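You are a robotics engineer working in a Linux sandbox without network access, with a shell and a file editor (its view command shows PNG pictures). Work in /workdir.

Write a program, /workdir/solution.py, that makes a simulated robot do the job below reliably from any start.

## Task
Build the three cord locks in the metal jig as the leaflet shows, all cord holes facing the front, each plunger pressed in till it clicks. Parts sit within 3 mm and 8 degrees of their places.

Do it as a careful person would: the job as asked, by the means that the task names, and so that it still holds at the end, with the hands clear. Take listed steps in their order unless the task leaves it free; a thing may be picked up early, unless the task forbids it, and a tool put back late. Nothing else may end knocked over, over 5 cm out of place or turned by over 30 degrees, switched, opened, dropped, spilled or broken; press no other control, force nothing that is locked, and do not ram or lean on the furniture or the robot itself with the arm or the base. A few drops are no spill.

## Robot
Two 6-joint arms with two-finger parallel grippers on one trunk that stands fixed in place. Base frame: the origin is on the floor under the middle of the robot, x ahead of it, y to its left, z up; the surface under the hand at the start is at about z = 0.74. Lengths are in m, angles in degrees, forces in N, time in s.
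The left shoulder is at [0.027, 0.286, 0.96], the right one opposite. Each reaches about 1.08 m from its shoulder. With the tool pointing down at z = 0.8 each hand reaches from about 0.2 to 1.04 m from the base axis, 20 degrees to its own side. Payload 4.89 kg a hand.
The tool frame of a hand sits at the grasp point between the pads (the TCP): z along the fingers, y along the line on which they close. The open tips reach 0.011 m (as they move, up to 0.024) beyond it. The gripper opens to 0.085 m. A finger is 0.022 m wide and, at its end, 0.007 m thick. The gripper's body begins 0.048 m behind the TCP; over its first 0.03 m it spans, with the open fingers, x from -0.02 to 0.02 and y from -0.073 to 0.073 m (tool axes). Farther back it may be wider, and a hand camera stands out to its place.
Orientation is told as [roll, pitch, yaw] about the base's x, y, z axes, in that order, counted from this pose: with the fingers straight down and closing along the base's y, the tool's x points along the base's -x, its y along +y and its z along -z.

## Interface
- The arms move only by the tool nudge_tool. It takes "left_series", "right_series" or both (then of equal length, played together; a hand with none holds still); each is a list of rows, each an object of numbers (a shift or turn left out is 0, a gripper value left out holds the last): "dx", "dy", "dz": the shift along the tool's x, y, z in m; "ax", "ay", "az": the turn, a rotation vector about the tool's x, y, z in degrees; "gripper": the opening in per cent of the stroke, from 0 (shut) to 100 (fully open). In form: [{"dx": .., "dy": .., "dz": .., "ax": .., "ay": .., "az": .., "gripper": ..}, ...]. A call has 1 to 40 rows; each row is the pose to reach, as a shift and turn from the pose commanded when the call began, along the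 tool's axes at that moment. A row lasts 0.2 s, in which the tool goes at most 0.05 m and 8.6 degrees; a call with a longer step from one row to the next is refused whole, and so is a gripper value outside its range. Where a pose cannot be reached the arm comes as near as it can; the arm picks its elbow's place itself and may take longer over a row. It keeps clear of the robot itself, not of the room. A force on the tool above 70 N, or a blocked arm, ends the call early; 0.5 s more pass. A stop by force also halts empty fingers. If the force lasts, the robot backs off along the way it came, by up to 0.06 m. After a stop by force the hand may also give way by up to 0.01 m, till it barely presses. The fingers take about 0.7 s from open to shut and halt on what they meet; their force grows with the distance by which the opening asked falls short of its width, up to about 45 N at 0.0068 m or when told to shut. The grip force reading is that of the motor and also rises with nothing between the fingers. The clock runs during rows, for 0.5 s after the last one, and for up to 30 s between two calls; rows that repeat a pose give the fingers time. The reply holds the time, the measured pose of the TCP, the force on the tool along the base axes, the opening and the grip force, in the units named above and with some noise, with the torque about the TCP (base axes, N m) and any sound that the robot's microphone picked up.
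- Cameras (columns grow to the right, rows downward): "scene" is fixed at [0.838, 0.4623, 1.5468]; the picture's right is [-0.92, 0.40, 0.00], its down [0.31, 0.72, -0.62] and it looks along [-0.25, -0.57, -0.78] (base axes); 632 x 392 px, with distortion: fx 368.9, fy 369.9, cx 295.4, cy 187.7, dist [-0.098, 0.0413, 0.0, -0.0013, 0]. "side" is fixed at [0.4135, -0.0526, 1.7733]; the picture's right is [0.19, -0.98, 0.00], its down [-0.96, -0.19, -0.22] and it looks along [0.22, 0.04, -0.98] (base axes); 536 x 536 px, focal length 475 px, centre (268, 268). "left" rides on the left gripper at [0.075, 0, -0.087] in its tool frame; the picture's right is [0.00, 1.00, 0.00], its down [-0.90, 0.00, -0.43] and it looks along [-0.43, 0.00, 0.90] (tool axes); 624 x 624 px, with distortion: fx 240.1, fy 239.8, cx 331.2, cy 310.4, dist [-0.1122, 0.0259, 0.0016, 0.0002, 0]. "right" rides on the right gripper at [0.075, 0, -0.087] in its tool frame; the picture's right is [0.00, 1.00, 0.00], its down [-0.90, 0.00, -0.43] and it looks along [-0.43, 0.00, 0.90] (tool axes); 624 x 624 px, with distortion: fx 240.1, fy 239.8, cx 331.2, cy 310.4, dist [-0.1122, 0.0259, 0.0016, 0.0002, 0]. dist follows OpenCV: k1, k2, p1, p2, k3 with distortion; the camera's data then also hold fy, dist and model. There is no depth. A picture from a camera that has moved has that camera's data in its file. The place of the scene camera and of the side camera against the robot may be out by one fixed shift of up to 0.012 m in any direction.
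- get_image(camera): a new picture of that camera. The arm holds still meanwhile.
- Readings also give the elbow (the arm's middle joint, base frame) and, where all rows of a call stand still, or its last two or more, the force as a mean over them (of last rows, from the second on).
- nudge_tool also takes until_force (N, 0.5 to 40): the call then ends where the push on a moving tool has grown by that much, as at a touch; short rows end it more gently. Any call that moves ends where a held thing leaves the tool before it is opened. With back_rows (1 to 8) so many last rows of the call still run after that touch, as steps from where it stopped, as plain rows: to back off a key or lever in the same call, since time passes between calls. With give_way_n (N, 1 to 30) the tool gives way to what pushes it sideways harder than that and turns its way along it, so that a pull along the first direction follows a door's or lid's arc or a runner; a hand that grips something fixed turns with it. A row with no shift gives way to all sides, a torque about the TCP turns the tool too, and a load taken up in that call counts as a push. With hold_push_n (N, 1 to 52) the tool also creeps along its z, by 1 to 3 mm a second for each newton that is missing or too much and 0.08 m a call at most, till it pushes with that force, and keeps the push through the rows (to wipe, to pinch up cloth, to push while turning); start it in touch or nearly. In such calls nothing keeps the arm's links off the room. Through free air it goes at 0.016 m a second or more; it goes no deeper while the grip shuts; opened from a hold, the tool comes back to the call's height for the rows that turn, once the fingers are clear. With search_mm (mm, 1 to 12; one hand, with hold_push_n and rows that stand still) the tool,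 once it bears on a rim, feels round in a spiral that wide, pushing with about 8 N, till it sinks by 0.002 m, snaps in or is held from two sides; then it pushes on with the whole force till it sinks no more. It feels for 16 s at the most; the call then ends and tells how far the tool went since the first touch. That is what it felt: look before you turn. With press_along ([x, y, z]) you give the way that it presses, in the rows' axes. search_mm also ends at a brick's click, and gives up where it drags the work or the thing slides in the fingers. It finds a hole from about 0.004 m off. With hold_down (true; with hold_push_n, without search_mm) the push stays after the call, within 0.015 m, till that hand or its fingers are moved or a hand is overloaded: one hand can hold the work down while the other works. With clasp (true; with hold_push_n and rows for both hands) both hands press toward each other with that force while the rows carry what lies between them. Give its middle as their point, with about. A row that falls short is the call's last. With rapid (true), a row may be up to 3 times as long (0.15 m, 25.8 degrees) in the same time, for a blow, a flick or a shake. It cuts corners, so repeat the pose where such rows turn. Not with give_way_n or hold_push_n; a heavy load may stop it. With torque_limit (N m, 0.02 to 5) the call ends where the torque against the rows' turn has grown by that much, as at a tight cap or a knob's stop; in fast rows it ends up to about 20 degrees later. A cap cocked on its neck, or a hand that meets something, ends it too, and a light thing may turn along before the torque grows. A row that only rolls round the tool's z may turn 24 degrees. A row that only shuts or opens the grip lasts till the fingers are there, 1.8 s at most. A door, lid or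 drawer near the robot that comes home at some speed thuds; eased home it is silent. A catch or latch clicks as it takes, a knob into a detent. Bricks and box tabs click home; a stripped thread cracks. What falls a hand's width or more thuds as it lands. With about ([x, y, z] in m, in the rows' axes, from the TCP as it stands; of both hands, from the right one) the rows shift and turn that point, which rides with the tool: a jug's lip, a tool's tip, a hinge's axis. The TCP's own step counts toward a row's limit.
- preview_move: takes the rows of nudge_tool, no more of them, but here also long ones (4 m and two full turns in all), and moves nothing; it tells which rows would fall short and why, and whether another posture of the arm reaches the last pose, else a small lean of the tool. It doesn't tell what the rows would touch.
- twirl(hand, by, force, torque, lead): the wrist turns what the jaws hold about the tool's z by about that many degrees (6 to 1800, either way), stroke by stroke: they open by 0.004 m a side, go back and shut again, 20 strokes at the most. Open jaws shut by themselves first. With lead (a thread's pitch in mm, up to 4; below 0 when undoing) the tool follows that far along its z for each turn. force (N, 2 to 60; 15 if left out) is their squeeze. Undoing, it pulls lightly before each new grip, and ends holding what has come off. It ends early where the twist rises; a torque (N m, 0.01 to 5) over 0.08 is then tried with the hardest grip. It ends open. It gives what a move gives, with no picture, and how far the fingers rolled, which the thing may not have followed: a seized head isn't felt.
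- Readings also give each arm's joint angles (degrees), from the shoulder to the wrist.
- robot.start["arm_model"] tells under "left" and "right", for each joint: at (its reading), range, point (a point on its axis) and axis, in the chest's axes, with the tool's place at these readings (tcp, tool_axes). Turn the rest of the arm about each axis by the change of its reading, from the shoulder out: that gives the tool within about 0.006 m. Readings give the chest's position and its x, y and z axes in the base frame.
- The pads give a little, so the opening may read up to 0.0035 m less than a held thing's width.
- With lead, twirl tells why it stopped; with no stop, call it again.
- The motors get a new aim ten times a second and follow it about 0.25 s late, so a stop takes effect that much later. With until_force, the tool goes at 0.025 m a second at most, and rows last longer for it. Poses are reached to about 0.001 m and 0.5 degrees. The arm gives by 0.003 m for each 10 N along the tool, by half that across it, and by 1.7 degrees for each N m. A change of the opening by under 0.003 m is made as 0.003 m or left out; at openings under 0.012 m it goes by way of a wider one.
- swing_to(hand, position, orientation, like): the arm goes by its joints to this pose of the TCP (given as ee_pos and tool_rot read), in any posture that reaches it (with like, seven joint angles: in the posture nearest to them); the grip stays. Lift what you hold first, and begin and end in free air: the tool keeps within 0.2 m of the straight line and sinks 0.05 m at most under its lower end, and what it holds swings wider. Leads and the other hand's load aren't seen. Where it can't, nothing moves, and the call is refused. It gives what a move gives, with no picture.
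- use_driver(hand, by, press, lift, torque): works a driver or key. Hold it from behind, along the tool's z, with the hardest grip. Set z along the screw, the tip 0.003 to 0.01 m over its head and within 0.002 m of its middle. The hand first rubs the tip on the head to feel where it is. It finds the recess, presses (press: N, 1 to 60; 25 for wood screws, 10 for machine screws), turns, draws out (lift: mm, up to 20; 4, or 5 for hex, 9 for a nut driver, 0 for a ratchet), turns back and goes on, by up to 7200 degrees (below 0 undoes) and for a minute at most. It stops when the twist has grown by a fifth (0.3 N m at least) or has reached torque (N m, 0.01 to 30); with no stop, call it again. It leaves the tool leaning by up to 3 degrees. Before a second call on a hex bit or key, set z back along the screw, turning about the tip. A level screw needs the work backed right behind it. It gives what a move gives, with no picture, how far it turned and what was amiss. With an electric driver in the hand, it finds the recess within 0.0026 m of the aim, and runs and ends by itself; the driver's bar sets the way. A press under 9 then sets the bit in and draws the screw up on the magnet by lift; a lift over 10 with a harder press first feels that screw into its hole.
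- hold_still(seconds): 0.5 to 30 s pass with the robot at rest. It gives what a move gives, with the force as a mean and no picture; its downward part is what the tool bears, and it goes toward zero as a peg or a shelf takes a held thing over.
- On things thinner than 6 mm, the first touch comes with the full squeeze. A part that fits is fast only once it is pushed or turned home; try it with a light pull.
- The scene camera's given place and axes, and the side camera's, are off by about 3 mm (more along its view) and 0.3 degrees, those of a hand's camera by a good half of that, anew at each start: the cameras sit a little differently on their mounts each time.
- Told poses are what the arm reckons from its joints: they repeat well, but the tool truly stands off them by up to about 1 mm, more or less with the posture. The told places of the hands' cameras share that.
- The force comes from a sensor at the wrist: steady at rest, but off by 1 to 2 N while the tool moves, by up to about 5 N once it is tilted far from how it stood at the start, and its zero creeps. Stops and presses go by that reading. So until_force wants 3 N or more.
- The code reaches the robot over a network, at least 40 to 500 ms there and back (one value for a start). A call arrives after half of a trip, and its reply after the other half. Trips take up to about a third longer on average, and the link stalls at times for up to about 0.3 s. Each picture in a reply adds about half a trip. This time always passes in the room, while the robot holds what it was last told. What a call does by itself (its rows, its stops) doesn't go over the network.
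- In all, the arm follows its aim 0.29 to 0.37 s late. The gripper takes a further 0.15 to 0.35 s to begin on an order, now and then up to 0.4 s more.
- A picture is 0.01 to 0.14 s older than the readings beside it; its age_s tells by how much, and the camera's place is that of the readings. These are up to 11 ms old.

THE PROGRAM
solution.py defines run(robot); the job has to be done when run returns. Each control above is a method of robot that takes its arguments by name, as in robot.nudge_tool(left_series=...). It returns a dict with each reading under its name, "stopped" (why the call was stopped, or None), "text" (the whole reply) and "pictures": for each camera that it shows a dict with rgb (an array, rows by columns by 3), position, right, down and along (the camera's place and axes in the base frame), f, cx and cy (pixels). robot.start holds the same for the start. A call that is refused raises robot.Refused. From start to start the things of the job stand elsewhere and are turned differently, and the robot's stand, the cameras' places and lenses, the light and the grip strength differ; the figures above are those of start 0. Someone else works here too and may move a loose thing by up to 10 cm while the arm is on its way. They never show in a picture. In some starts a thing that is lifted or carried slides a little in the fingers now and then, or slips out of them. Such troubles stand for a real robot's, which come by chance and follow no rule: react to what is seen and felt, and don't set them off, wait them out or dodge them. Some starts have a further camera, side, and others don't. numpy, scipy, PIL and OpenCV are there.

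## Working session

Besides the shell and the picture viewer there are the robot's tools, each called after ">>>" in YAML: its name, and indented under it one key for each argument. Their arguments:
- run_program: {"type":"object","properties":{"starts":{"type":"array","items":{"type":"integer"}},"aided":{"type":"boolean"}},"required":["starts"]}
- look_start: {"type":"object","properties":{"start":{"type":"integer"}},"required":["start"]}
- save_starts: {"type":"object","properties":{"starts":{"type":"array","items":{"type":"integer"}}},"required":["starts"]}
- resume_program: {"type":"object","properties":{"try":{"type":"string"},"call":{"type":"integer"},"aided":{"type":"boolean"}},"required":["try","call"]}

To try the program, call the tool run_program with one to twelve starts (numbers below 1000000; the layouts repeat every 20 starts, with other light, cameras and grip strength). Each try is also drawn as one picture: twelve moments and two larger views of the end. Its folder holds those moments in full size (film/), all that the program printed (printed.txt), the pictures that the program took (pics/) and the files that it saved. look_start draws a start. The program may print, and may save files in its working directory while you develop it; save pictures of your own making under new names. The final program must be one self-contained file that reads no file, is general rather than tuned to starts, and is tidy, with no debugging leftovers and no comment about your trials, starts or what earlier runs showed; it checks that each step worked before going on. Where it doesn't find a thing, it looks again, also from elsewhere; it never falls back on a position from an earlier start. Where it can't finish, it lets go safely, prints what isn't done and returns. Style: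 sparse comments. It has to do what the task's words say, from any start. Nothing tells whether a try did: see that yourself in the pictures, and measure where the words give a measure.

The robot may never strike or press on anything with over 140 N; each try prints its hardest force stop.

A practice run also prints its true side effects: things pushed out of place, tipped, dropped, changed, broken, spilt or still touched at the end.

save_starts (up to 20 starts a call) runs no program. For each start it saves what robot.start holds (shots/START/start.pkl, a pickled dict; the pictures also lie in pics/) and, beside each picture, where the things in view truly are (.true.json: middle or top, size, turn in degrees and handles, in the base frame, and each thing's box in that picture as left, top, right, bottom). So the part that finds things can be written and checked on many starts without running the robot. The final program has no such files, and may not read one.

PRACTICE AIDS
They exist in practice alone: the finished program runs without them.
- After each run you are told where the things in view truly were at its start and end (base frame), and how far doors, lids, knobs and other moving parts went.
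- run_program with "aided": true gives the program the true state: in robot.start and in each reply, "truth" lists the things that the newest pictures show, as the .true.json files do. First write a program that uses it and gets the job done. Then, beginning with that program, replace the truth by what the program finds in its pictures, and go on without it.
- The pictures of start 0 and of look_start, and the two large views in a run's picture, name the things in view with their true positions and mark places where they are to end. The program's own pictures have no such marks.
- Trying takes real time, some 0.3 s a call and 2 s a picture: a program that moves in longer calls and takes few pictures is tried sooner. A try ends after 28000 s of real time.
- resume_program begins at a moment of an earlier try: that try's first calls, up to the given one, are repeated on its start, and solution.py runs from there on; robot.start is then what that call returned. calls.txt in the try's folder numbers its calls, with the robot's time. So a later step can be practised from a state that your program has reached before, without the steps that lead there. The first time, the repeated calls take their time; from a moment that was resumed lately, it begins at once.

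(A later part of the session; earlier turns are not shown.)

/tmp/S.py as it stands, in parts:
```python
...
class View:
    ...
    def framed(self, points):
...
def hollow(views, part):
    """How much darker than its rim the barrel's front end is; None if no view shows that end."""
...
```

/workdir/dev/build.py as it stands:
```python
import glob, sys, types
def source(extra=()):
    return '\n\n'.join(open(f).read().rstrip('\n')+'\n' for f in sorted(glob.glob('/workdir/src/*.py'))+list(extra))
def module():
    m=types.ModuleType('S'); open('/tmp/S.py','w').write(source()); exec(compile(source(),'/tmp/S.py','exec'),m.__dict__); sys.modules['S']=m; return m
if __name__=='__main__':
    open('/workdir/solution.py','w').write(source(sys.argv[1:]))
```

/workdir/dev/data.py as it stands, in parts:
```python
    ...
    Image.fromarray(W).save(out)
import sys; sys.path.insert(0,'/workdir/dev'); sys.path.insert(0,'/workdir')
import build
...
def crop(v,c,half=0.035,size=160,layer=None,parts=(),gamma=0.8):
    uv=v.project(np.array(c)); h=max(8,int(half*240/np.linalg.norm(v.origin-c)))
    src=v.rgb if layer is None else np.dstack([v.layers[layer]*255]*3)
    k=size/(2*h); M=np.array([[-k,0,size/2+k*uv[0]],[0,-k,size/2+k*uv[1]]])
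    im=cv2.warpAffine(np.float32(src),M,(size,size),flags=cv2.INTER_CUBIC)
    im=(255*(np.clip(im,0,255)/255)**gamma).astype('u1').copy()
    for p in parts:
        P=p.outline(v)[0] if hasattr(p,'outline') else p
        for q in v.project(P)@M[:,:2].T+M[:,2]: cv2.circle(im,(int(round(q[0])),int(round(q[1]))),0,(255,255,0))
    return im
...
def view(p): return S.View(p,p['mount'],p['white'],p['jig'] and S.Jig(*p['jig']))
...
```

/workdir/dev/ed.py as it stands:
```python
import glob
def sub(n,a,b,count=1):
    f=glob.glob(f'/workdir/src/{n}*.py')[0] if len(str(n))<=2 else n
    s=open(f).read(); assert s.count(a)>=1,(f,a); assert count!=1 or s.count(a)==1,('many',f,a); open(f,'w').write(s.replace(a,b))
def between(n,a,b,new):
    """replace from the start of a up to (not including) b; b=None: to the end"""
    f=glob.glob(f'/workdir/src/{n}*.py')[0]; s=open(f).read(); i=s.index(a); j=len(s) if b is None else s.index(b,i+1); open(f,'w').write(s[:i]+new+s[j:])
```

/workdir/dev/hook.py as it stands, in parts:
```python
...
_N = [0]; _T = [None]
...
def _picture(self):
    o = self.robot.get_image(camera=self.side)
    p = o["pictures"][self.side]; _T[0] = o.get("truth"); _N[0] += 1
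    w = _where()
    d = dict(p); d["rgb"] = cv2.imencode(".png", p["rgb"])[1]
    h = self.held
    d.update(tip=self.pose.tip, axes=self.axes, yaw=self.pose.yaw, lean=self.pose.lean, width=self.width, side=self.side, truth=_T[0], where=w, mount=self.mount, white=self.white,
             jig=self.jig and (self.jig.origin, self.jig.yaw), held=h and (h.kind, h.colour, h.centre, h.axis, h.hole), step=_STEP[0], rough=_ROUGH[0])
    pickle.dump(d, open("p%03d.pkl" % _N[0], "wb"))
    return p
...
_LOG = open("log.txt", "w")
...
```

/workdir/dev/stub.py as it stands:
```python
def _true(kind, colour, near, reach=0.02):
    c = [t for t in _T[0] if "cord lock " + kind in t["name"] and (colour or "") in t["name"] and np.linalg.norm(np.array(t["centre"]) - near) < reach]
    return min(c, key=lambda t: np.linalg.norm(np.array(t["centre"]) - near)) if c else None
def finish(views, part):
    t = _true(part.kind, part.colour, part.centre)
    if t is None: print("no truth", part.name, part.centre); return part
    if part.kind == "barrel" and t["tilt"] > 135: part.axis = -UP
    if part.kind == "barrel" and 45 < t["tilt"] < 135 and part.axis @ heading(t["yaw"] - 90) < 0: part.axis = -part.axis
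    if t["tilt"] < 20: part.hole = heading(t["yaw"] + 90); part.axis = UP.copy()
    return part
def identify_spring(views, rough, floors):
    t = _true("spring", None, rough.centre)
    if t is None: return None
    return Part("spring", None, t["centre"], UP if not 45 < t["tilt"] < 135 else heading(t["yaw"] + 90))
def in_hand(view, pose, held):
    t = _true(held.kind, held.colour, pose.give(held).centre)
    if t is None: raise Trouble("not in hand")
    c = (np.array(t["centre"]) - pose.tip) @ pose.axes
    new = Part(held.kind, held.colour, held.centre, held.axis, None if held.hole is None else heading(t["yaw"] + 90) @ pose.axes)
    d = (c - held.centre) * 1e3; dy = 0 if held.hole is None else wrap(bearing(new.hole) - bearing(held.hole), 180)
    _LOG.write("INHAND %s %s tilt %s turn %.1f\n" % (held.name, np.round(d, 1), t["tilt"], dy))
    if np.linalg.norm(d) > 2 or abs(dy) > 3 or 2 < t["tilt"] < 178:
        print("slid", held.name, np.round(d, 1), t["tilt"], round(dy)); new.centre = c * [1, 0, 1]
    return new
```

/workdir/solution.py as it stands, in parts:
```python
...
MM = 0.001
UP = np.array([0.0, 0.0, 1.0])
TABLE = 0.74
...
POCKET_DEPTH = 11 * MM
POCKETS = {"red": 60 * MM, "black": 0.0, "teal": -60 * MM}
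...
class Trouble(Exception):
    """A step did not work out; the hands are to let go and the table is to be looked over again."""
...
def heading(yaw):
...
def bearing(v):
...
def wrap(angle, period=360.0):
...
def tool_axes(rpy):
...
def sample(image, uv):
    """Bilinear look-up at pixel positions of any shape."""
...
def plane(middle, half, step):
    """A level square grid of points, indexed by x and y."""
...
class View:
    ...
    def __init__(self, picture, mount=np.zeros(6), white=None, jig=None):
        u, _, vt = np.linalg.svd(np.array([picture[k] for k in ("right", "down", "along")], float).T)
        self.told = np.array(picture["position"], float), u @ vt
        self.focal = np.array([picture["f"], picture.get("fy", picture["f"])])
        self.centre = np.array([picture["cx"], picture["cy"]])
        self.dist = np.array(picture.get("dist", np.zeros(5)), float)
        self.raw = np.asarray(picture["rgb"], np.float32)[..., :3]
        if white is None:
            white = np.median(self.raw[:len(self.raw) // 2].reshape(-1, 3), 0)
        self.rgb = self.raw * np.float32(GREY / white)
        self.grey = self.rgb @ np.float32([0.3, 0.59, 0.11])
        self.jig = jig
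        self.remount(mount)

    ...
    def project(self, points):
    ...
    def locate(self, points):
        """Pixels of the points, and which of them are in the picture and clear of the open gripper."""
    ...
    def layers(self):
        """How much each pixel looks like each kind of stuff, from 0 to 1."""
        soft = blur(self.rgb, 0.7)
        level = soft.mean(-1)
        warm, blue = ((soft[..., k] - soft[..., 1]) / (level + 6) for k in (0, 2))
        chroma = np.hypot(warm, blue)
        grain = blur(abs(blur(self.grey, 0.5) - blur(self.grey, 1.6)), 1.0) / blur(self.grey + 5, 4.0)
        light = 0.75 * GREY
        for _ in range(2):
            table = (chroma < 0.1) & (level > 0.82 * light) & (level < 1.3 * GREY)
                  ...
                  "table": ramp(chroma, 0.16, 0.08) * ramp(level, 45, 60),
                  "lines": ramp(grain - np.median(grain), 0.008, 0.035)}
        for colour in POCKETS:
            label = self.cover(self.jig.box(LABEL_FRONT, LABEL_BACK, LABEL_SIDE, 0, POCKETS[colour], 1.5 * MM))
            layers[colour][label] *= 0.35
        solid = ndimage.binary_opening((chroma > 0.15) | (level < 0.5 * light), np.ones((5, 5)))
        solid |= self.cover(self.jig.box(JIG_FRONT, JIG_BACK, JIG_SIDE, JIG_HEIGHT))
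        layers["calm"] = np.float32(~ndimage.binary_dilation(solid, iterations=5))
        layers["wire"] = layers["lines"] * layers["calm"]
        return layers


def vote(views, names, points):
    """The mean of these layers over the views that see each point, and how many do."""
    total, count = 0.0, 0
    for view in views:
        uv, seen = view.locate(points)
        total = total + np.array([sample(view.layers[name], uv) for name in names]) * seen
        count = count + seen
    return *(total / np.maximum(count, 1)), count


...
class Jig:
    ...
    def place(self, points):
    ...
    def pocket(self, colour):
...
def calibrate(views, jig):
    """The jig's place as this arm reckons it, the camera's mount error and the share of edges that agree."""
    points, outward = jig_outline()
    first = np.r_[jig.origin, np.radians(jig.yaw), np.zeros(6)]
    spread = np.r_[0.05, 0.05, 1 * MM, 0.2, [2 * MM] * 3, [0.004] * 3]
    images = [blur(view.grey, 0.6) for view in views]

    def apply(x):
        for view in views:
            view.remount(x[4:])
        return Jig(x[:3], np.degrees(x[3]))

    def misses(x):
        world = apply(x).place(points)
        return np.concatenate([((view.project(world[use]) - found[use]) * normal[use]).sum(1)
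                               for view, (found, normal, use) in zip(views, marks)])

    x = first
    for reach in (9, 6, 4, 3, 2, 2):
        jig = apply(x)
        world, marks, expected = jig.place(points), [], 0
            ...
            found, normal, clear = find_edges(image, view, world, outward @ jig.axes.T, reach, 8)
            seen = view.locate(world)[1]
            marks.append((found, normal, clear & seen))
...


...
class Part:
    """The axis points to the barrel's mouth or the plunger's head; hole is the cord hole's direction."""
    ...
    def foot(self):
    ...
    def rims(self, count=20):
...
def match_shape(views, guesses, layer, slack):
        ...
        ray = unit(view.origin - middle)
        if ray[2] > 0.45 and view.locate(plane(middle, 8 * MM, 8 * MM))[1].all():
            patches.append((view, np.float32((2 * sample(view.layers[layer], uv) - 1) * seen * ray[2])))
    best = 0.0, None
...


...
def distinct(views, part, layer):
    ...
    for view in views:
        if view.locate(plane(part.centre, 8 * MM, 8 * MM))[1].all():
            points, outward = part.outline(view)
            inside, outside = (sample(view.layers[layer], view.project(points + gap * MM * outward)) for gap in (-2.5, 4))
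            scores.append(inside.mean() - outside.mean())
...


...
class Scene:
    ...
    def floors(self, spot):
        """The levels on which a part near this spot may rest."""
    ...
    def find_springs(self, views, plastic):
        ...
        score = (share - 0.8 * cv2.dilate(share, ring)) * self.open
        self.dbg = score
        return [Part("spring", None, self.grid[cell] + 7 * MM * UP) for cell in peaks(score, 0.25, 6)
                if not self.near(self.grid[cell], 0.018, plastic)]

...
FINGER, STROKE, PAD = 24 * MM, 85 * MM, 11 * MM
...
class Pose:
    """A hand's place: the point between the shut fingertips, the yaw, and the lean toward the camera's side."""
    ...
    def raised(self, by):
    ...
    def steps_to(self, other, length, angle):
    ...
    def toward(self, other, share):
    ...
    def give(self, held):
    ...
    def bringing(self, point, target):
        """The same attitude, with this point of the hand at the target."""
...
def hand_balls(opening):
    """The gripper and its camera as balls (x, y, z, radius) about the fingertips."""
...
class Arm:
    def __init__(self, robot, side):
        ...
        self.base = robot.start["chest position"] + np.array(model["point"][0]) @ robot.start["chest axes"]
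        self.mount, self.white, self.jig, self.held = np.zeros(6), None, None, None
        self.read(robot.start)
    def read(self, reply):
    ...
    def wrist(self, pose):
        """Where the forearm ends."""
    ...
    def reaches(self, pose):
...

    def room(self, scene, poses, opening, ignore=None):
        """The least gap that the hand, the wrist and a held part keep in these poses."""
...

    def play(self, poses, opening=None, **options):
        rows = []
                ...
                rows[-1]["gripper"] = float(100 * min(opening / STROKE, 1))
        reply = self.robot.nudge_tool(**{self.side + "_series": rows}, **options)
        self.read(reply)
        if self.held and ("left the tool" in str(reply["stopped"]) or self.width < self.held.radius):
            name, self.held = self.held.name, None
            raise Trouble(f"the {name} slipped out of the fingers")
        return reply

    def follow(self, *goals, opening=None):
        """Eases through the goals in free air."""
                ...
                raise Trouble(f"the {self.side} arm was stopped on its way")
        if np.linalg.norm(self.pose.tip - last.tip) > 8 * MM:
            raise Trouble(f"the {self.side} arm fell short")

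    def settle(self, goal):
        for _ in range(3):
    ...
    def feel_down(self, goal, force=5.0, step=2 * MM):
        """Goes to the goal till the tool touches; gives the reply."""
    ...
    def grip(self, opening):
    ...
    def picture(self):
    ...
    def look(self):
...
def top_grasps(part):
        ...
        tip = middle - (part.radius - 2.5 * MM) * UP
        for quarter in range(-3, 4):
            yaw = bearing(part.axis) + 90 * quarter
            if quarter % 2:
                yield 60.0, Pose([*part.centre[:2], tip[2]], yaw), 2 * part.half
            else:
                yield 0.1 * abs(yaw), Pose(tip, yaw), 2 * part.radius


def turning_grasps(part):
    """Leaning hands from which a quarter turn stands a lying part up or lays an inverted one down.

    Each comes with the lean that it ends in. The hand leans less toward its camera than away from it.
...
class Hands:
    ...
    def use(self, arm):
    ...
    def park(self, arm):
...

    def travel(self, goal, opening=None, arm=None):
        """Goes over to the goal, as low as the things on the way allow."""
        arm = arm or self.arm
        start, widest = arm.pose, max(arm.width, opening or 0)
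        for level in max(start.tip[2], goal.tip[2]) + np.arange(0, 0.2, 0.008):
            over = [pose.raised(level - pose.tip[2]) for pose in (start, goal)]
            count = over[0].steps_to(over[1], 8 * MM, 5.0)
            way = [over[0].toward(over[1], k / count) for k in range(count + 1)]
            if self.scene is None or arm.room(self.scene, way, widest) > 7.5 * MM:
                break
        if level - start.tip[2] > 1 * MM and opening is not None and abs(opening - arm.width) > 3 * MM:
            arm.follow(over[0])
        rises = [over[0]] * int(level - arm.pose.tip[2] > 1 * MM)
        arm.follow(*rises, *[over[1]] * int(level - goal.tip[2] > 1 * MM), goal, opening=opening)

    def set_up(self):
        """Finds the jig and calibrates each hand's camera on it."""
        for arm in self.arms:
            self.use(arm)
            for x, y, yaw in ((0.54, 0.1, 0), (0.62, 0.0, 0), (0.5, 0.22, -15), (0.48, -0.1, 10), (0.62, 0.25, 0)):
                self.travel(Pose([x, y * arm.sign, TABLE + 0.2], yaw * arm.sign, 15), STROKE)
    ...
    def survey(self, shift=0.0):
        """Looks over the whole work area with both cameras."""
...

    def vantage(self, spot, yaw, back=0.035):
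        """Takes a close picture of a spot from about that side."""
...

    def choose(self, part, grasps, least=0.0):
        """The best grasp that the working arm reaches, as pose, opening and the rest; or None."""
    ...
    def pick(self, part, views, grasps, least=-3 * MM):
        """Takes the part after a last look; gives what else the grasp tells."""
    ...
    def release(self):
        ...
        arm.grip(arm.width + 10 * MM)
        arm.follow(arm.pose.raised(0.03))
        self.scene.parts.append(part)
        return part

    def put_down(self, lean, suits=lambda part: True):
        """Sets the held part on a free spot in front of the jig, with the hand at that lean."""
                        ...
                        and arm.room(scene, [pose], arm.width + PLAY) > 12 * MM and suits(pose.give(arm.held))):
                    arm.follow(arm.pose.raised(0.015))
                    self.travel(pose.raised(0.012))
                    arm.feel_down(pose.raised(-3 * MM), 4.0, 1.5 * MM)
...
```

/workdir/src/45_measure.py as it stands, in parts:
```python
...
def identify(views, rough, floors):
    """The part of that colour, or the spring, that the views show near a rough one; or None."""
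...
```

```bash
cd /workdir && python - <<'EOF'
import sys; sys.path.insert(0,'/workdir/dev')
from ed import *
# ---- memory
sub(20,'self.raw = np.asarray(picture["rgb"], np.float32)[..., :3]','self.raw = np.ascontiguousarray(picture["rgb"][..., :3])')
sub(20,'''        layers["wire"] = layers["lines"] * layers["calm"]
        return layers
''','''        layers["wire"] = layers["lines"] * layers["calm"]
        return {name: np.uint8(255 * layer) for name, layer in layers.items()}

    def share(self, name, uv):
        return sample(self.layers[name], uv) / np.float32(255)
''')
sub(20,'sample(view.layers[name], uv) for name in names','view.share(name, uv) for name in names')
sub(20,'"""How much each pixel looks like each kind of stuff, from 0 to 1."""','"""How much each pixel looks like each kind of stuff."""')
sub(40,'(2 * sample(view.layers[layer], uv) - 1)','(2 * view.share(layer, uv) - 1)')
sub(40,'sample(view.layers[layer], view.project(points + gap * MM * outward))','view.share(layer, view.project(points + gap * MM * outward))')
sub(40,'view.locate(plane(middle, 8 * MM, 8 * MM))[1].all()','view.framed(plane(middle, 8 * MM, 8 * MM)).all()')
sub(40,'view.locate(plane(part.centre, 8 * MM, 8 * MM))[1].all()','view.framed(plane(part.centre, 8 * MM, 8 * MM)).all()')
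sub(30,'seen = view.locate(world)[1]','seen = view.framed(world)')
sub('dev/data.py',"np.dstack([v.layers[layer]*255]*3)","np.dstack([v.layers[layer]]*3)")
sub(50,"        self.dbg = score\n","")
# ---- arm
between(60,'    def room(self, scene','    def play(','''    def balls(self, poses, opening):
        """The hand, the wrist and a held part in these poses, as middles and radii of balls."""
        balls = hand_balls(opening)
        if self.held:
            balls = np.r_[balls, np.pad(np.concatenate(self.held.rims(6)), ((0, 0), (0, 1)))]
        points = np.array([np.r_[pose.tip + balls[:, :3] @ pose.axes.T, [self.wrist(pose)]] for pose in poses])
        return points, np.r_[balls[:, 3], 0.05]

    def room(self, scene, poses, opening, ignore=None):
        return scene.room(*self.balls(poses, opening), ignore).min()

''')
sub(60,'''        reply = self.robot.nudge_tool(**{self.side + "_series": rows}, **options)
        self.read(reply)
''','''        try:
            reply = self.robot.nudge_tool(**{self.side + "_series": rows}, **options)
        except self.robot.Refused as refusal:
            raise Trouble(f"the {self.side} arm refused a move ({refusal})") from None
        self.read(reply)
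        self.clicked |= any(sound in str(reply.get("heard")) for sound in ("snap", "click"))
''')
sub(60,"self.mount, self.white, self.jig, self.held = np.zeros(6), None, None, None","self.mount, self.white, self.jig = np.zeros(6), None, None\n        self.held, self.clicked = None, False")
sub(60,'    def follow(self, *goals, opening=None):','    def follow(self, *goals, opening=None, within=8 * MM):')
sub(60,'last.tip) > 8 * MM:','last.tip) > within:')
sub(60,'    def settle(self, goal):','''    def rise(self, by):
        self.follow(self.pose.raised(by), within=by)

    def settle(self, goal):''')
# ---- hands
between(70,'        for quarter in range(-3, 4):','def turning_grasps','''        for quarter in range(-3, 4):
            yaw = bearing(part.axis) + 90 * quarter
            for aside in (0, -2.5, 2.5, -5, 5):
                shift = aside * MM * heading(yaw)
                if quarter % 2:
                    yield 60 + 8 * abs(aside), Pose(np.r_[part.centre[:2], tip[2]] + shift, yaw), 2 * part.half
                else:
                    yield 0.1 * abs(yaw) + 8 * abs(aside), Pose(tip + shift, yaw), 2 * part.radius


''')
between(70,'    def travel(','    def set_up(','''    def travel(self, goal, opening=None, arm=None):
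        """Goes over to the goal, as low as the things on the way allow; over all loose parts if the way is long."""
        arm = arm or self.arm
        start, widest = arm.pose, max(arm.width, opening or 0)
        lowest = min(start.tip[2], goal.tip[2])
        if np.linalg.norm((goal.tip - start.tip)[:2]) > 0.06:
            points, radii = arm.balls([start, goal], widest)
            lowest = max(lowest, TABLE + 0.04 + (np.array([[start.tip[2]], [goal.tip[2]]]) - points[..., 2] + radii).max())
        for level in lowest + np.arange(0, 0.25, 0.008):
            over = [pose.raised(max(0, level - pose.tip[2])) for pose in (start, goal)]
            count = over[0].steps_to(over[1], 8 * MM, 5.0)
            way = [over[0].toward(over[1], k / count) for k in range(count + 1)]
            if self.scene is None or arm.room(self.scene, way, widest) > 7.5 * MM:
                break
        if level - start.tip[2] > 1 * MM and opening is not None and abs(opening - arm.width) > 3 * MM:
            arm.rise(level - start.tip[2])
        corners = [pose for pose, end in zip(over, (arm.pose, goal)) if pose.tip[2] - end.tip[2] > 1.5 * MM]
        arm.follow(*corners, goal, opening=opening)

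''')
between(70,'    def vantage(','    def choose(','''    def vantage(self, spot, yaw=0.0, above=False):
        """Takes a close picture of a spot: a low one from about that side, or one from straight above."""
        arm, options = self.arm, []
        for lean, ahead in [(0, 0.075)] if above else [(35, 0.03), (20, 0.0), (0, -0.03)]:
            for swing in range(-105, 106, 15) if above else range(-30, 31, 15):
                for height in np.arange(0.03, 0.13, 0.01):
                    pose = Pose(spot + ahead * heading(yaw + swing) + height * UP, yaw + swing, lean)
                    if arm.reaches(pose.raised(0.02)) and arm.room(self.scene, [pose], STROKE) > 12 * MM:
                        options.append((height + (abs(swing) * (0.4 if above else 1.5) - lean) * MM, pose))
                        break
        if not options:
            raise Trouble("there is no clear view")
        self.travel(min(options, key=lambda option: option[0])[1], STROKE)
        return arm.look()

    def examine(self, rough, views=None):
        """The part near that place as close pictures show it, or None; the scene is brought up to date."""
        if views is None and rough.kind == "spring":
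            views = [self.vantage(rough.centre), self.vantage(rough.centre, above=True)]
        elif views is None:
            side = 1 if self.arm.pose.yaw > 0 else -1
            views = [self.vantage(rough.centre, yaw * side) for yaw in (55, -55, 0)]
        lift = self.arm.jig.origin[2] - self.scene.jig.origin[2]
        part = identify(views, rough, self.scene.floors(rough.centre) + lift)
        self.scene.parts = [part] * bool(part) + [p for p in self.scene.parts if p is not rough]
        return part, views

''')
sub(70,'(55, -55, 0)','(55, 0, -55)')
sub(70,'''        arm.follow(arm.pose.raised(0.03))
        self.scene.parts.append(part)
''','''        self.scene.parts.insert(0, part)
        arm.rise(0.03)
''')
sub(70,'                    arm.follow(arm.pose.raised(0.015))\n','                    arm.rise(0.015)\n')
EOF
cat > src/80_job.py <<'EOF'
# ---------------------------------------------------------------- the job

BARREL_LENGTH = 33 * MM
MIDDLE_LEVEL = {"barrel": 16.5 * MM, "spring": 11 * MM, "plunger": 33 * MM}
MOUTH_LEVEL = {"barrel": POCKET_DEPTH, "spring": BARREL_LENGTH, "plunger": BARREL_LENGTH}
WAY_IN = {"barrel": POCKET_DEPTH, "spring": 7 * MM, "plunger": 15 * MM}
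STEPS = [(kind, colour) for kind in ("barrel", "spring", "plunger") for colour in POCKETS]


class Job(Hands):
    def __init__(self, robot):
        super().__init__(robot)
        self.done = []
        self.seats = {colour: np.array([0, y, -POCKET_DEPTH]) for colour, y in POCKETS.items()}

    def seat(self, colour):
        """The middle of that barrel's foot in its pocket."""
        return self.arm.jig.place(self.seats[colour])

    def built(self, kind, colour):
        return Part(kind, colour, self.seat(colour) + MIDDLE_LEVEL[kind] * UP)

    def loose(self):
        seats = [self.seat(colour) for _, colour in self.done]
        return [part for part in self.scene.parts if all(np.linalg.norm((part.centre - seat)[:2]) > 0.012 for seat in seats)]

    def note_built(self):
        self.scene.parts = self.loose() + [self.built(*step) for step in self.done]

    def take_arm_for(self, spot):
        self.use(min(self.arms, key=lambda arm: max(np.linalg.norm(arm.base - spot), 0.78) - 0.001 * (arm is self.arm)))

    def find(self, kind, colour):
        """A loose part of that sort as seen from close by, with the pictures."""
        colour = None if kind == "spring" else colour
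        for rough in sorted((part for part in self.loose() if part.colour == colour), key=lambda part: part.kind != kind):
            self.take_arm_for(rough.centre)
            part, views = self.examine(rough)
            if part and part.kind == kind:
                return part, views
        raise Trouble(f"no loose {colour or 'steel'} {kind} was found")

    def stand_up(self, part, views):
        """Gives the part a quarter turn, or first carries it to where there is room for that."""
        if self.choose(part, turning_grasps(part), 4 * MM):
            self.put_down(*self.pick(part, views, turning_grasps, 2 * MM))
        else:
            self.pick(part, views, top_grasps)
            self.put_down(0, lambda part: self.choose(part, turning_grasps(part), 10 * MM))

    def upright_at(self, foot):
        """The pose that stands the held part on that point with its cord hole to the front."""
        held = self.arm.held
        return Pose(foot, self.arm.jig.yaw - askew(held)).bringing(held.foot, foot)

    def line_up(self, foot):
        """Hovers there till a picture shows the part sitting in the fingers as reckoned."""
        arm = self.arm
        arm.rise(0.015)
        self.travel(self.upright_at(foot))
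        for _ in range(4):
            seen = in_hand(arm.look(), arm.pose, arm.held)
            if seen is None:
                break
            arm.held = seen
            goal = self.upright_at(foot)
            steady = arm.pose.steps_to(goal, 1.5 * MM, 4.0) == 1
            arm.settle(goal)
            if steady:
                return True
        return False

    def fetch(self, kind, colour, foot):
        """Ends with the part upright in a hand, its foot at that point of the jig and its cord hole to the front."""
        for _ in range(8):
            part, views = self.find(kind, colour)
            if part.tilt > 40:
                self.stand_up(part, views)
                continue
            self.pick(part, views, top_grasps)
            arm, other = sorted(self.arms, key=lambda arm: arm is not self.arm)
            if not arm.reaches(Pose(arm.jig.place(foot) + 0.04 * UP, 0)):
                self.put_down(0, lambda part: np.linalg.norm(other.base - part.centre) < np.linalg.norm(arm.base - part.centre))
            elif abs(askew(arm.held)) > 45 or not self.line_up(arm.jig.place(foot)):
                self.put_down(0)
            else:
                return
        raise Trouble(f"the {part.name} could not be taken the right way round")

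    def insert(self, mouth, depth):
        """Lowers the held part into an opening till it touches, and feels about if it lands on the rim."""
        arm = self.arm
        arm.feel_down(self.upright_at(mouth - (depth + 3 * MM) * UP), 5.0, 1.5 * MM)
        if mouth[2] - arm.pose.give(arm.held).foot[2] < depth / 2:
            arm.play([arm.pose] * 2, hold_push_n=8, search_mm=5)
            if mouth[2] - arm.pose.give(arm.held).foot[2] < depth / 2:
                raise Trouble(f"the {arm.held.name} did not go in")

    def install(self, kind, colour):
        mouth = self.seats[colour] + MOUTH_LEVEL[kind] * UP
        self.fetch(kind, colour, mouth + 8 * MM * UP)
        self.arm.clicked = False
        self.insert(self.arm.jig.place(mouth), WAY_IN[kind])
        if kind == "plunger":
            self.arm.feel_down(self.arm.pose.raised(-0.02), 20.0, 1 * MM)
            if not self.arm.clicked:
                raise Trouble(f"the {colour} plunger did not click")
        self.release()

    def in_place(self, kind, colour):
        spot = self.seat(colour) + 0.02 * UP
        views = [self.vantage(spot), self.vantage(spot, above=True)]
        return True

    def let_go(self):
        """Frees the working hand; what it holds goes onto the table."""
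        arm = self.arm
        if arm.held:
            arm.rise(0.02)
            self.put_down(arm.pose.lean)
        else:
            arm.grip(arm.width + 10 * MM)
            arm.rise(0.03)

    def work_on(self, kind, colour):
        for attempt, shift in enumerate((0.0, 0.0, 0.04, -0.04, 0.07, 0.0)):
            try:
                if attempt:
                    self.let_go()
                    self.survey(shift)
                    self.note_built()
                self.install(kind, colour)
                if self.in_place(kind, colour):
                    return True
            except Trouble as trouble:
                print(f"{trouble}; looking again")
        return False

    def build(self):
        self.set_up()
        self.survey()
        for step in STEPS:
            if not self.work_on(*step):
                break
            self.done.append(step)
            self.note_built()
        self.park(self.arm)


def run(robot):
    Job(robot).build()
EOF
cat >> src/45_measure.py <<'EOF'


def askew(held):
    """The hand's yaw at which a held part's cord hole would lie along x, negated."""
    return 0.0 if held.hole is None else wrap(bearing(tool_axes([0, 0, 0]) @ held.hole), 180)
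EOF
python - <<'EOF'
import sys; sys.path.insert(0,'/workdir/dev')
from ed import *
sub('dev/stub.py','''    if t["tilt"] < 20: part.hole = heading(t["yaw"] + 90); part.axis = UP.copy()''','''    if t["tilt"] < 20: part.hole = heading(t["yaw"] + 90 + (hash((round(t["centre"][0], 2), round(t["centre"][1], 2))) % 71 - 35)); part.axis = UP.copy()''')
sub('dev/stub.py','''    if t is None: print("no truth", part.name, part.centre); return part''','''    if t is None: print("no truth", part.name, part.centre); return part''')
sub('dev/hook.py','''o.get("truth"); _N[0] += 1''','''o.get("truth"); _N[0] += 1''')
sub('dev/stub.py','''if np.linalg.norm(d) > 2 or abs(dy) > 3 or 2 < t["tilt"] < 178:
        print("slid", held.name, np.round(d, 1), t["tilt"], round(dy)); new.centre = c * [1, 0, 1]''','''if np.linalg.norm(d) > 2.6 or 3 < t["tilt"] < 178:
        print("slid", held.name, np.round(d, 1), t["tilt"], round(dy)); new.centre = c * [1, 0, 1]
    if held.kind == "barrel" and t["tilt"] > 90: return None''')
EOF
sed -i 's/def _true(kind, colour, near, reach=0.02)/def _true(kind, colour, near, reach=0.025)/' dev/stub.py
python dev/build.py dev/hook.py dev/stub.py && python -c "import ast;ast.parse(open('solution.py').read())" && python dev/t_survey.py 2>&1 | tail -8
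```

```text
Traceback (most recent call last):
  File "/workdir/dev/t_survey.py", line 14, in <module>
    left.remove(m[0]); ok.append(S.distinct(vs,m[0],col) if col else float(sc.at(sc.dbg,c)))
                                                                                 ^^^^^^
AttributeError: 'Scene' object has no attribute 'dbg'
```

```bash
cd /workdir && sed -i 's/ if col else float(sc.at(sc.dbg,c)))/ if col else 1)/' dev/t_survey.py && python - <<'EOF'
import sys; sys.path.insert(0,'/workdir/dev')
from ed import *
s=open('dev/stub.py').read()
i=s.index('def finish'); j=s.index('def identify_spring')
s=s[:i]+'''def finish(views, part):
    if part.kind == "barrel":
        flipped = Part(part.kind, part.colour, part.centre, -part.axis)
        ends = [hollow(views, end) for end in (part, flipped)]
        _LOG.write("HOLLOW %s %s\\n" % (part.name, ends))
        if (0.25 if ends[0] is None else ends[0]) < (0.25 if ends[1] is None else ends[1]): part = flipped
    t = _true(part.kind, part.colour, part.centre)
    if t is None: print("no truth", part.name, part.centre); return part
    if t["tilt"] < 20: part.hole = heading(t["yaw"] + 90 + (hash((round(t["centre"][0], 2), round(t["centre"][1], 2))) % 71 - 35)); part.axis = UP.copy()
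    return part
'''+s[j:]
open('dev/stub.py','w').write(s)
EOF
python dev/build.py dev/hook.py dev/stub.py; (time python dev/t_survey.py) 2>&1 | tail -26 | cut -c1-200
```

```text
20 5.6s [1.   1.   0.95 1.   1.   1.   0.94 0.93 0.75] [] []
Traceback (most recent call last):
  File "/workdir/dev/t_survey.py", line 18, in <module>
    im=np.dstack([sc.leaflet*120+(sc.gaps[2][1]==0)*135,(sc.floor-sc.table)*12000,sc.open*60+np.clip(sc.dbg,0,1)*500]).clip(0,255).astype('u1').copy()
                                                                                                     ^^^^^^
AttributeError: 'Scene' object has no attribute 'dbg'

real	0m6.344s
user	0m6.439s
sys	0m0.233s
```

>>> run_program:
  starts: [68,76,77,75,62,64,69,70]
  aided: true

```text
start 68: the program ran to its end; ended at 678 s after 374 calls; force stops 0; side effects: none; picture: runs/011_start68/film.png
truly, at the start (base frame, m): red cord lock barrel middle [0.758, 0.069, 0.756], turned 153.0 degrees; cord lock spring middle [0.753, 0.026, 0.747], turned 40.0 degrees; black cord lock barrel middle [0.574, 0.182, 0.75], turned 148.0 degrees; cord lock spring middle [0.708, -0.005, 0.747], turned 97.0 degrees; teal cord lock barrel middle [0.481, 0.139, 0.756], turned 79.0 degrees; cord lock spring middle [0.712, 0.054, 0.747], turned -84.0 degrees; red cord lock plunger middle [0.745, -0.2, 0.749], turned -104.0 degrees; black cord lock plunger middle [0.515, -0.259, 0.763], turned -65.0 degrees; teal cord lock plunger middle [0.569, -0.233, 0.763], turned -65.0 degrees; brass bag foot middle [0.61, -0.34, 0.754], turned -90.0 degrees; spring block middle [0.557, -0.208, 0.746], turned -65.0 degrees; barrel block middle [0.677, 0.254, 0.746], turned -82.0 degrees; brass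 bag foot middle [0.68, -0.34, 0.754], turned -90.0 degrees; brass bag foot middle [0.61, -0.4, 0.754], turned -90.0 degrees; brass bag foot middle [0.68, -0.4, 0.754], turned -90.0 degrees; red bottom panel middle [0.71, -0.57, 0.755], turned -90.0 degrees
truly, at the end (base frame, m): red cord lock barrel middle [0.646, 0.08, 0.761], turned 93.0 degrees; cord lock spring middle [0.645, -0.04, 0.756], turned 58.0 degrees; black cord lock barrel middle [0.647, 0.02, 0.761], turned -91.0 degrees; cord lock spring middle [0.646, 0.019, 0.756], turned 116.0 degrees; teal cord lock barrel middle [0.645, -0.04, 0.761], turned 91.0 degrees; cord lock spring middle [0.646, 0.081, 0.756], turned -69.0 degrees; red cord lock plunger middle [0.646, 0.08, 0.778], turned 92.0 degrees; black cord lock plunger middle [0.647, 0.02, 0.778], turned -92.0 degrees; teal cord lock plunger middle [0.645, -0.04, 0.778], turned -90.0 degrees; brass bag foot middle [0.61, -0.4, 0.754], turned -90.0 degrees; brass bag foot middle [0.61, -0.34, 0.754], turned -90.0 degrees; brass bag foot middle [0.68, -0.4, 0.754], turned -90.0 degrees; brass bag foot middle [0.68, -0.34, 0.754], turned -90.0 degrees; spring block middle [0.557, -0.208, 0.746], turned -65.0 degrees; red bottom panel middle [0.71, -0.57, 0.755], turned -90.0 degrees; barrel block middle [0.677, 0.254, 0.746], turned -82.0 degrees
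no loose red barrel was found; looking again

start 76: the program ran to its end; ended at 735 s after 405 calls; force stops 0; side effects: none; picture: runs/011_start76/film.png
truly, at the start (base frame, m): red cord lock barrel middle [0.776, -0.058, 0.756], turned -82.0 degrees; cord lock spring middle [0.788, 0.019, 0.747], turned 70.0 degrees; black cord lock barrel middle [0.791, 0.07, 0.756], turned -136.0 degrees; cord lock spring middle [0.817, -0.19, 0.747], turned -88.0 degrees; teal cord lock barrel middle [0.654, 0.282, 0.756], turned -111.0 degrees; cord lock spring middle [0.752, 0.059, 0.747], turned -151.0 degrees; red cord lock plunger middle [0.727, -0.288, 0.749], turned -51.0 degrees; black cord lock plunger middle [0.577, -0.229, 0.763], turned -110.0 degrees; teal cord lock plunger middle [0.633, -0.25, 0.763], turned -110.0 degrees; barrel block middle [0.72, 0.205, 0.746], turned -90.0 degrees; spring block middle [0.643, -0.223, 0.746], turned -110.0 degrees; brass bag foot middle [0.66, -0.34, 0.754], turned -90.0 degrees; brass bag foot middle [0.73, -0.34, 0.754], turned -90.0 degrees; brass bag foot middle [0.66, -0.4, 0.754], turned -90.0 degrees; brass bag foot middle [0.73, -0.4, 0.754], turned -90.0 degrees; leaflet middle [0.97, 0.001, 0.873], turned -97.0 degrees
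truly, at the end (base frame, m): red cord lock barrel middle [0.696, 0.081, 0.761], turned -90.0 degrees; black cord lock barrel middle [0.697, 0.021, 0.761], turned -90.0 degrees; cord lock spring middle [0.696, -0.04, 0.756], turned -100.0 degrees; teal cord lock barrel middle [0.696, -0.039, 0.761], turned -90.0 degrees; red cord lock plunger middle [0.727, -0.288, 0.749], turned -51.0 degrees; black cord lock plunger middle [0.577, -0.229, 0.763], turned -110.0 degrees; teal cord lock plunger middle [0.633, -0.25, 0.763], turned -110.0 degrees; brass bag foot middle [0.66, -0.4, 0.754], turned -90.0 degrees; brass bag foot middle [0.66, -0.34, 0.754], turned -90.0 degrees; brass bag foot middle [0.73, -0.4, 0.754], turned -90.0 degrees; spring block middle [0.643, -0.223, 0.746], turned -110.0 degrees; brass bag foot middle [0.73, -0.34, 0.754], turned -90.0 degrees; red bottom panel middle [0.76, -0.57, 0.755], turned -90.0 degrees; barrel block middle [0.72, 0.205, 0.746], turned -90.0 degrees
the fingers met something at the red plunger; looking again
the fingers met something at the red plunger; looking again
the fingers met something at the red plunger; looking again
the fingers met something at the red plunger; looking again
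the fingers met something at the red plunger; looking again
the fingers met something at the red plunger; looking again

start 77: the program ran to its end; ended at 575 s after 286 calls; force stops 0; side effects: none; picture: runs/011_start77/film.png
truly, at the start (base frame, m): red cord lock barrel middle [0.664, 0.108, 0.756], turned 96.0 degrees; cord lock spring middle [0.807, 0.062, 0.747], turned 119.0 degrees; black cord lock barrel middle [0.835, 0.0, 0.756], turned -31.0 degrees; cord lock spring middle [0.802, -0.072, 0.747], turned 102.0 degrees; teal cord lock barrel middle [0.64, 0.31, 0.756], turned 63.0 degrees; cord lock spring middle [0.67, -0.087, 0.746], turned -176.0 degrees; red cord lock plunger middle [0.792, -0.197, 0.763], turned -88.0 degrees; black cord lock plunger middle [0.672, -0.201, 0.763], turned -88.0 degrees; teal cord lock plunger middle [0.732, -0.199, 0.763], turned -88.0 degrees; spring block middle [0.731, -0.171, 0.746], turned -88.0 degrees; brass bag foot middle [0.71, -0.29, 0.754], turned -90.0 degrees; brass bag foot middle [0.78, -0.29, 0.754], turned -90.0 degrees; brass bag foot middle [0.71, -0.35, 0.754], turned -90.0 degrees; brass bag foot middle [0.78, -0.35, 0.754], turned -90.0 degrees; barrel block middle [0.77, 0.255, 0.746], turned -90.0 degrees; red bottom panel middle [0.81, -0.52, 0.755], turned -90.0 degrees
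truly, at the end (base frame, m): red cord lock barrel middle [0.747, 0.13, 0.761], turned 90.0 degrees; cord lock spring middle [0.748, 0.07, 0.756], turned 115.0 degrees; black cord lock barrel middle [0.747, 0.07, 0.761], turned -90.0 degrees; cord lock spring middle [0.746, 0.01, 0.756], turned 164.0 degrees; teal cord lock barrel middle [0.746, 0.01, 0.761], turned 90.0 degrees; cord lock spring middle [0.747, 0.13, 0.756], turned 16.0 degrees; red cord lock plunger middle [0.747, 0.13, 0.778], turned -90.0 degrees; black cord lock plunger middle [0.747, 0.07, 0.778], turned -90.0 degrees; teal cord lock plunger middle [0.746, 0.01, 0.778], turned -90.0 degrees; brass bag foot middle [0.71, -0.35, 0.754], turned -90.0 degrees; brass bag foot middle [0.71, -0.29, 0.754], turned -90.0 degrees; brass bag foot middle [0.78, -0.35, 0.754], turned -90.0 degrees; red bottom panel middle [0.81, -0.52, 0.755], turned -90.0 degrees; brass bag foot middle [0.78, -0.29, 0.754], turned -90.0 degrees

start 75: the program ran to its end; ended at 732 s after 345 calls; force stops 0; side effects: none; picture: runs/011_start75/film.png
truly, at the start (base frame, m): red cord lock barrel middle [0.549, 0.115, 0.756], turned -66.0 degrees; cord lock spring middle [0.565, -0.29, 0.747], turned 65.0 degrees; black cord lock barrel middle [0.728, 0.172, 0.75], turned -148.0 degrees; cord lock spring middle [0.558, -0.177, 0.747], turned 77.0 degrees; teal cord lock barrel middle [0.613, -0.162, 0.756], turned 2.0 degrees; cord lock spring middle [0.646, -0.106, 0.747], turned 47.0 degrees; red cord lock plunger middle [0.902, -0.332, 0.749], turned -28.0 degrees; black cord lock plunger middle [0.71, -0.313, 0.763], turned -90.0 degrees; teal cord lock plunger middle [0.77,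 -0.313, 0.763], turned -90.0 degrees; brass bag foot middle [0.71, -0.44, 0.754], turned -90.0 degrees; brass bag foot middle [0.71, -0.5, 0.754], turned -90.0 degrees; brass bag foot middle [0.78, -0.44, 0.754], turned -90.0 degrees; brass bag foot middle [0.78, -0.5, 0.754], turned -90.0 degrees; spring block middle [0.77, -0.285, 0.746], turned -90.0 degrees; barrel block middle [0.694, 0.081, 0.746], turned -65.0 degrees; red bottom panel middle [0.81, -0.67, 0.755], turned -90.0 degrees
truly, at the end (base frame, m): red cord lock barrel middle [0.746, -0.019, 0.761], turned -91.0 degrees; black cord lock barrel middle [0.746, -0.081, 0.761], turned -90.0 degrees; teal cord lock barrel middle [0.747, -0.14, 0.761], turned -90.0 degrees; cord lock spring middle [0.747, -0.14, 0.756], turned 25.0 degrees; red cord lock plunger middle [0.746, -0.019, 0.778], turned -90.0 degrees; black cord lock plunger middle [0.746, -0.081, 0.778], turned -90.0 degrees; teal cord lock plunger middle [0.747, -0.14, 0.778], turned -90.0 degrees; brass bag foot middle [0.71, -0.44, 0.754], turned -90.0 degrees; brass bag foot middle [0.71, -0.5, 0.754], turned -90.0 degrees; brass bag foot middle [0.78, -0.44, 0.754], turned -90.0 degrees; brass bag foot middle [0.78, -0.5, 0.754], turned -90.0 degrees; spring block middle [0.77, -0.285, 0.746], turned -90.0 degrees
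no loose teal barrel was found; looking again

start 62: the program ran to its end; ended at 642 s after 353 calls; force stops 0; side effects: none; picture: runs/011_start62/film.png
truly, at the start (base frame, m): red cord lock barrel middle [0.729, 0.079, 0.756], turned 120.0 degrees; cord lock spring middle [0.77, -0.088, 0.747], turned -65.0 degrees; black cord lock barrel middle [0.693, 0.17, 0.756], turned -147.0 degrees; cord lock spring middle [0.74, -0.014, 0.747], turned 1.0 degrees; teal cord lock barrel middle [0.717, 0.348, 0.756], turned -20.0 degrees; cord lock spring middle [0.478, -0.196, 0.747], turned -57.0 degrees; red cord lock plunger middle [0.861, -0.117, 0.749], turned -18.0 degrees; black cord lock plunger middle [0.563, -0.156, 0.763], turned -87.0 degrees; teal cord lock plunger middle [0.623, -0.152, 0.763], turned -87.0 degrees; brass bag foot middle [0.61, -0.29, 0.754], turned -90.0 degrees; brass bag foot middle [0.68, -0.29, 0.754], turned -90.0 degrees; brass bag foot middle [0.61, -0.35, 0.754], turned -90.0 degrees; brass bag foot middle [0.68, -0.35, 0.754], turned -90.0 degrees; spring block middle [0.621, -0.124, 0.746], turned -87.0 degrees; barrel block middle [0.67, 0.255, 0.746], turned -90.0 degrees; red bottom panel middle [0.71, -0.52, 0.755], turned -90.0 degrees
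truly, at the end (base frame, m): red cord lock barrel middle [0.646, 0.129, 0.761], turned 90.0 degrees; black cord lock barrel middle [0.646, 0.07, 0.761], turned -90.0 degrees; teal cord lock barrel middle [0.647, 0.009, 0.761], turned -90.0 degrees; cord lock spring middle [0.646, 0.13, 0.756], turned -48.0 degrees; red cord lock plunger middle [0.861, -0.117, 0.749], turned -18.0 degrees; black cord lock plunger middle [0.563, -0.156, 0.763], turned -87.0 degrees; teal cord lock plunger middle [0.623, -0.152, 0.763], turned -87.0 degrees; brass bag foot middle [0.61, -0.35, 0.754], turned -90.0 degrees; brass bag foot middle [0.61, -0.29, 0.754], turned -90.0 degrees; brass bag foot middle [0.68, -0.35, 0.754], turned -90.0 degrees; red bottom panel middle [0.71, -0.52, 0.755], turned -90.0 degrees; brass bag foot middle [0.68, -0.29, 0.754], turned -90.0 degrees; barrel block middle [0.67, 0.255, 0.746], turned -90.0 degrees; panel rest middle [0.755, -0.52, 0.747], turned -90.0 degrees; bottom stiffener middle [0.797, -0.52, 0.756], turned -90.0 degrees; spring block middle [0.621, -0.124, 0.746], turned -87.0 degrees
there is no clear view; looking again
there is no clear view; looking again
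there is no clear view; looking again
there is no clear view; looking again
there is no clear view; looking again
there is no clear view; looking again

start 64: the program ran to its end; ended at 568 s after 296 calls; force stops 0; side effects: none; picture: runs/011_start64/film.png
truly, at the start (base frame, m): red cord lock barrel middle [0.626, 0.151, 0.756], turned 34.0 degrees; cord lock spring middle [0.595, -0.137, 0.747], turned 37.0 degrees; black cord lock barrel middle [0.704, 0.32, 0.756], turned 109.0 degrees; cord lock spring middle [0.575, 0.081, 0.747], turned -29.0 degrees; teal cord lock barrel middle [0.801, 0.321, 0.756], turned -174.0 degrees; cord lock spring middle [0.778, 0.022, 0.747], turned -68.0 degrees; red cord lock plunger middle [0.874, -0.14, 0.749], turned -47.0 degrees; black cord lock plunger middle [0.654, -0.147, 0.763], turned -93.0 degrees; teal cord lock plunger middle [0.713, -0.151, 0.763], turned -93.0 degrees; barrel block middle [0.72, 0.255, 0.746], turned -90.0 degrees; spring block middle [0.715, -0.123, 0.746], turned -93.0 degrees; brass bag foot middle [0.66, -0.29, 0.754], turned -90.0 degrees; brass bag foot middle [0.73, -0.29, 0.754], turned -90.0 degrees; leaflet middle [0.962, 0.195, 0.873], turned -89.0 degrees; brass bag foot middle [0.66, -0.35, 0.754], turned -90.0 degrees; brass bag foot middle [0.73, -0.35, 0.754], turned -90.0 degrees
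truly, at the end (base frame, m): red cord lock barrel middle [0.696, 0.131, 0.761], turned 89.0 degrees; cord lock spring middle [0.696, 0.01, 0.756], turned 77.0 degrees; black cord lock barrel middle [0.696, 0.07, 0.761], turned 90.0 degrees; cord lock spring middle [0.697, 0.131, 0.756], turned -44.0 degrees; teal cord lock barrel middle [0.696, 0.01, 0.761], turned -91.0 degrees; cord lock spring middle [0.696, 0.07, 0.756], turned -93.0 degrees; red cord lock plunger middle [0.696, 0.131, 0.778], turned -90.0 degrees; black cord lock plunger middle [0.696, 0.07, 0.778], turned -90.0 degrees; teal cord lock plunger middle [0.696, 0.01, 0.778], turned -90.0 degrees; brass bag foot middle [0.66, -0.35, 0.754], turned -90.0 degrees; brass bag foot middle [0.66, -0.29, 0.754], turned -90.0 degrees; brass bag foot middle [0.73, -0.35, 0.754], turned -90.0 degrees; red bottom panel middle [0.76, -0.52, 0.755], turned -90.0 degrees; brass bag foot middle [0.73, -0.29, 0.754], turned -90.0 degrees; barrel block middle [0.72, 0.255, 0.746], turned -90.0 degrees; panel rest middle [0.805, -0.52, 0.747], turned -90.0 degrees

start 69: the program ran to its end; ended at 649 s after 363 calls; force stops 0; side effects: none; picture: runs/011_start69/film.png
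truly, at the start (base frame, m): red cord lock barrel middle [0.448, 0.021, 0.756], turned -143.0 degrees; cord lock spring middle [0.506, -0.052, 0.747], turned -68.0 degrees; black cord lock barrel middle [0.448, 0.214, 0.756], turned 77.0 degrees; cord lock spring middle [0.747, -0.036, 0.747], turned -54.0 degrees; teal cord lock barrel middle [0.504, 0.086, 0.756], turned -102.0 degrees; cord lock spring middle [0.68, -0.004, 0.747], turned 73.0 degrees; red cord lock plunger middle [0.68, -0.286, 0.749], turned 64.0 degrees; black cord lock plunger middle [0.498, -0.237, 0.763], turned -88.0 degrees; teal cord lock plunger middle [0.558, -0.235, 0.763], turned -88.0 degrees; barrel block middle [0.62, 0.205, 0.746], turned -90.0 degrees; spring block middle [0.557, -0.207, 0.746], turned -88.0 degrees; brass bag foot middle [0.56, -0.34, 0.754], turned -90.0 degrees; brass bag foot middle [0.63, -0.34, 0.754], turned -90.0 degrees; brass bag foot middle [0.56, -0.4, 0.754], turned -90.0 degrees; brass bag foot middle [0.63, -0.4, 0.754], turned -90.0 degrees; leaflet middle [0.9, -0.07, 0.873], turned -87.0 degrees
truly, at the end (base frame, m): red cord lock barrel middle [0.596, 0.08, 0.761], turned -91.0 degrees; cord lock spring middle [0.596, 0.08, 0.756], turned -65.0 degrees; black cord lock barrel middle [0.595, 0.02, 0.761], turned 93.0 degrees; cord lock spring middle [0.597, -0.039, 0.756], turned -40.0 degrees; teal cord lock barrel middle [0.597, -0.04, 0.761], turned -90.0 degrees; cord lock spring middle [0.595, 0.021, 0.756], turned 90.0 degrees; red cord lock plunger middle [0.596, 0.08, 0.778], turned 89.0 degrees; black cord lock plunger middle [0.595, 0.02, 0.778], turned -89.0 degrees; teal cord lock plunger middle [0.597, -0.04, 0.778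], turned -89.0 degrees; brass bag foot middle [0.56, -0.4, 0.754], turned -90.0 degrees; brass bag foot middle [0.56, -0.34, 0.754], turned -90.0 degrees; brass bag foot middle [0.63, -0.4, 0.754], turned -90.0 degrees; brass bag foot middle [0.63, -0.34, 0.754], turned -90.0 degrees; red bottom panel middle [0.66, -0.57, 0.755], turned -90.0 degrees; spring block middle [0.557, -0.207, 0.746], turned -88.0 degrees; panel rest middle [0.705, -0.57, 0.747], turned -90.0 degrees
the red barrel slipped out of the fingers; looking again

start 70: the program ran to its end; ended at 584 s after 320 calls; force stops 0; side effects: none; picture: runs/011_start70/film.png
truly, at the start (base frame, m): red cord lock barrel middle [0.694, 0.149, 0.756], turned 155.0 degrees; cord lock spring middle [0.654, 0.172, 0.747], turned 70.0 degrees; black cord lock barrel middle [0.399, 0.172, 0.756], turned -136.0 degrees; cord lock spring middle [0.547, -0.225, 0.747], turned -117.0 degrees; teal cord lock barrel middle [0.815, 0.249, 0.756], turned -71.0 degrees; cord lock spring middle [0.756, 0.019, 0.747], turned -67.0 degrees; red cord lock plunger middle [0.652, -0.235, 0.749], turned -33.0 degrees; black cord lock plunger middle [0.53, -0.146, 0.763], turned -95.0 degrees; teal cord lock plunger middle [0.589, -0.151, 0.763], turned -95.0 degrees; brass bag foot middle [0.63, -0.29, 0.754], turned -90.0 degrees; brass bag foot middle [0.63, -0.35, 0.754], turned -90.0 degrees; brass bag foot middle [0.56, -0.29, 0.754], turned -90.0 degrees; brass bag foot middle [0.56, -0.35, 0.754], turned -90.0 degrees; spring block middle [0.592, -0.123, 0.746], turned -95.0 degrees; barrel block middle [0.62, 0.255, 0.746], turned -90.0 degrees; red bottom panel middle [0.66,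 -0.52, 0.755], turned -90.0 degrees
truly, at the end (base frame, m): red cord lock barrel middle [0.595, 0.13, 0.761], turned 88.0 degrees; cord lock spring middle [0.595, 0.13, 0.756], turned 73.0 degrees; black cord lock barrel middle [0.595, 0.07, 0.761], turned -94.0 degrees; cord lock spring middle [0.595, 0.071, 0.756], turned -105.0 degrees; teal cord lock barrel middle [0.597, 0.011, 0.761], turned -91.0 degrees; cord lock spring middle [0.597, 0.011, 0.756], turned -62.0 degrees; red cord lock plunger middle [0.595, 0.13, 0.778], turned -90.0 degrees; black cord lock plunger middle [0.595, 0.07, 0.778], turned -91.0 degrees; teal cord lock plunger middle [0.597, 0.011, 0.778], turned -90.0 degrees; brass bag foot middle [0.56, -0.35, 0.754], turned -90.0 degrees; brass bag foot middle [0.56, -0.29, 0.754], turned -90.0 degrees; brass bag foot middle [0.63, -0.35, 0.754], turned -90.0 degrees; red bottom panel middle [0.66, -0.52, 0.755], turned -90.0 degrees; brass bag foot middle [0.63, -0.29, 0.754], turned -90.0 degrees; barrel block middle [0.62, 0.255, 0.746], turned -90.0 degrees; panel rest middle [0.705, -0.52, 0.747], turned -90.0 degrees
```

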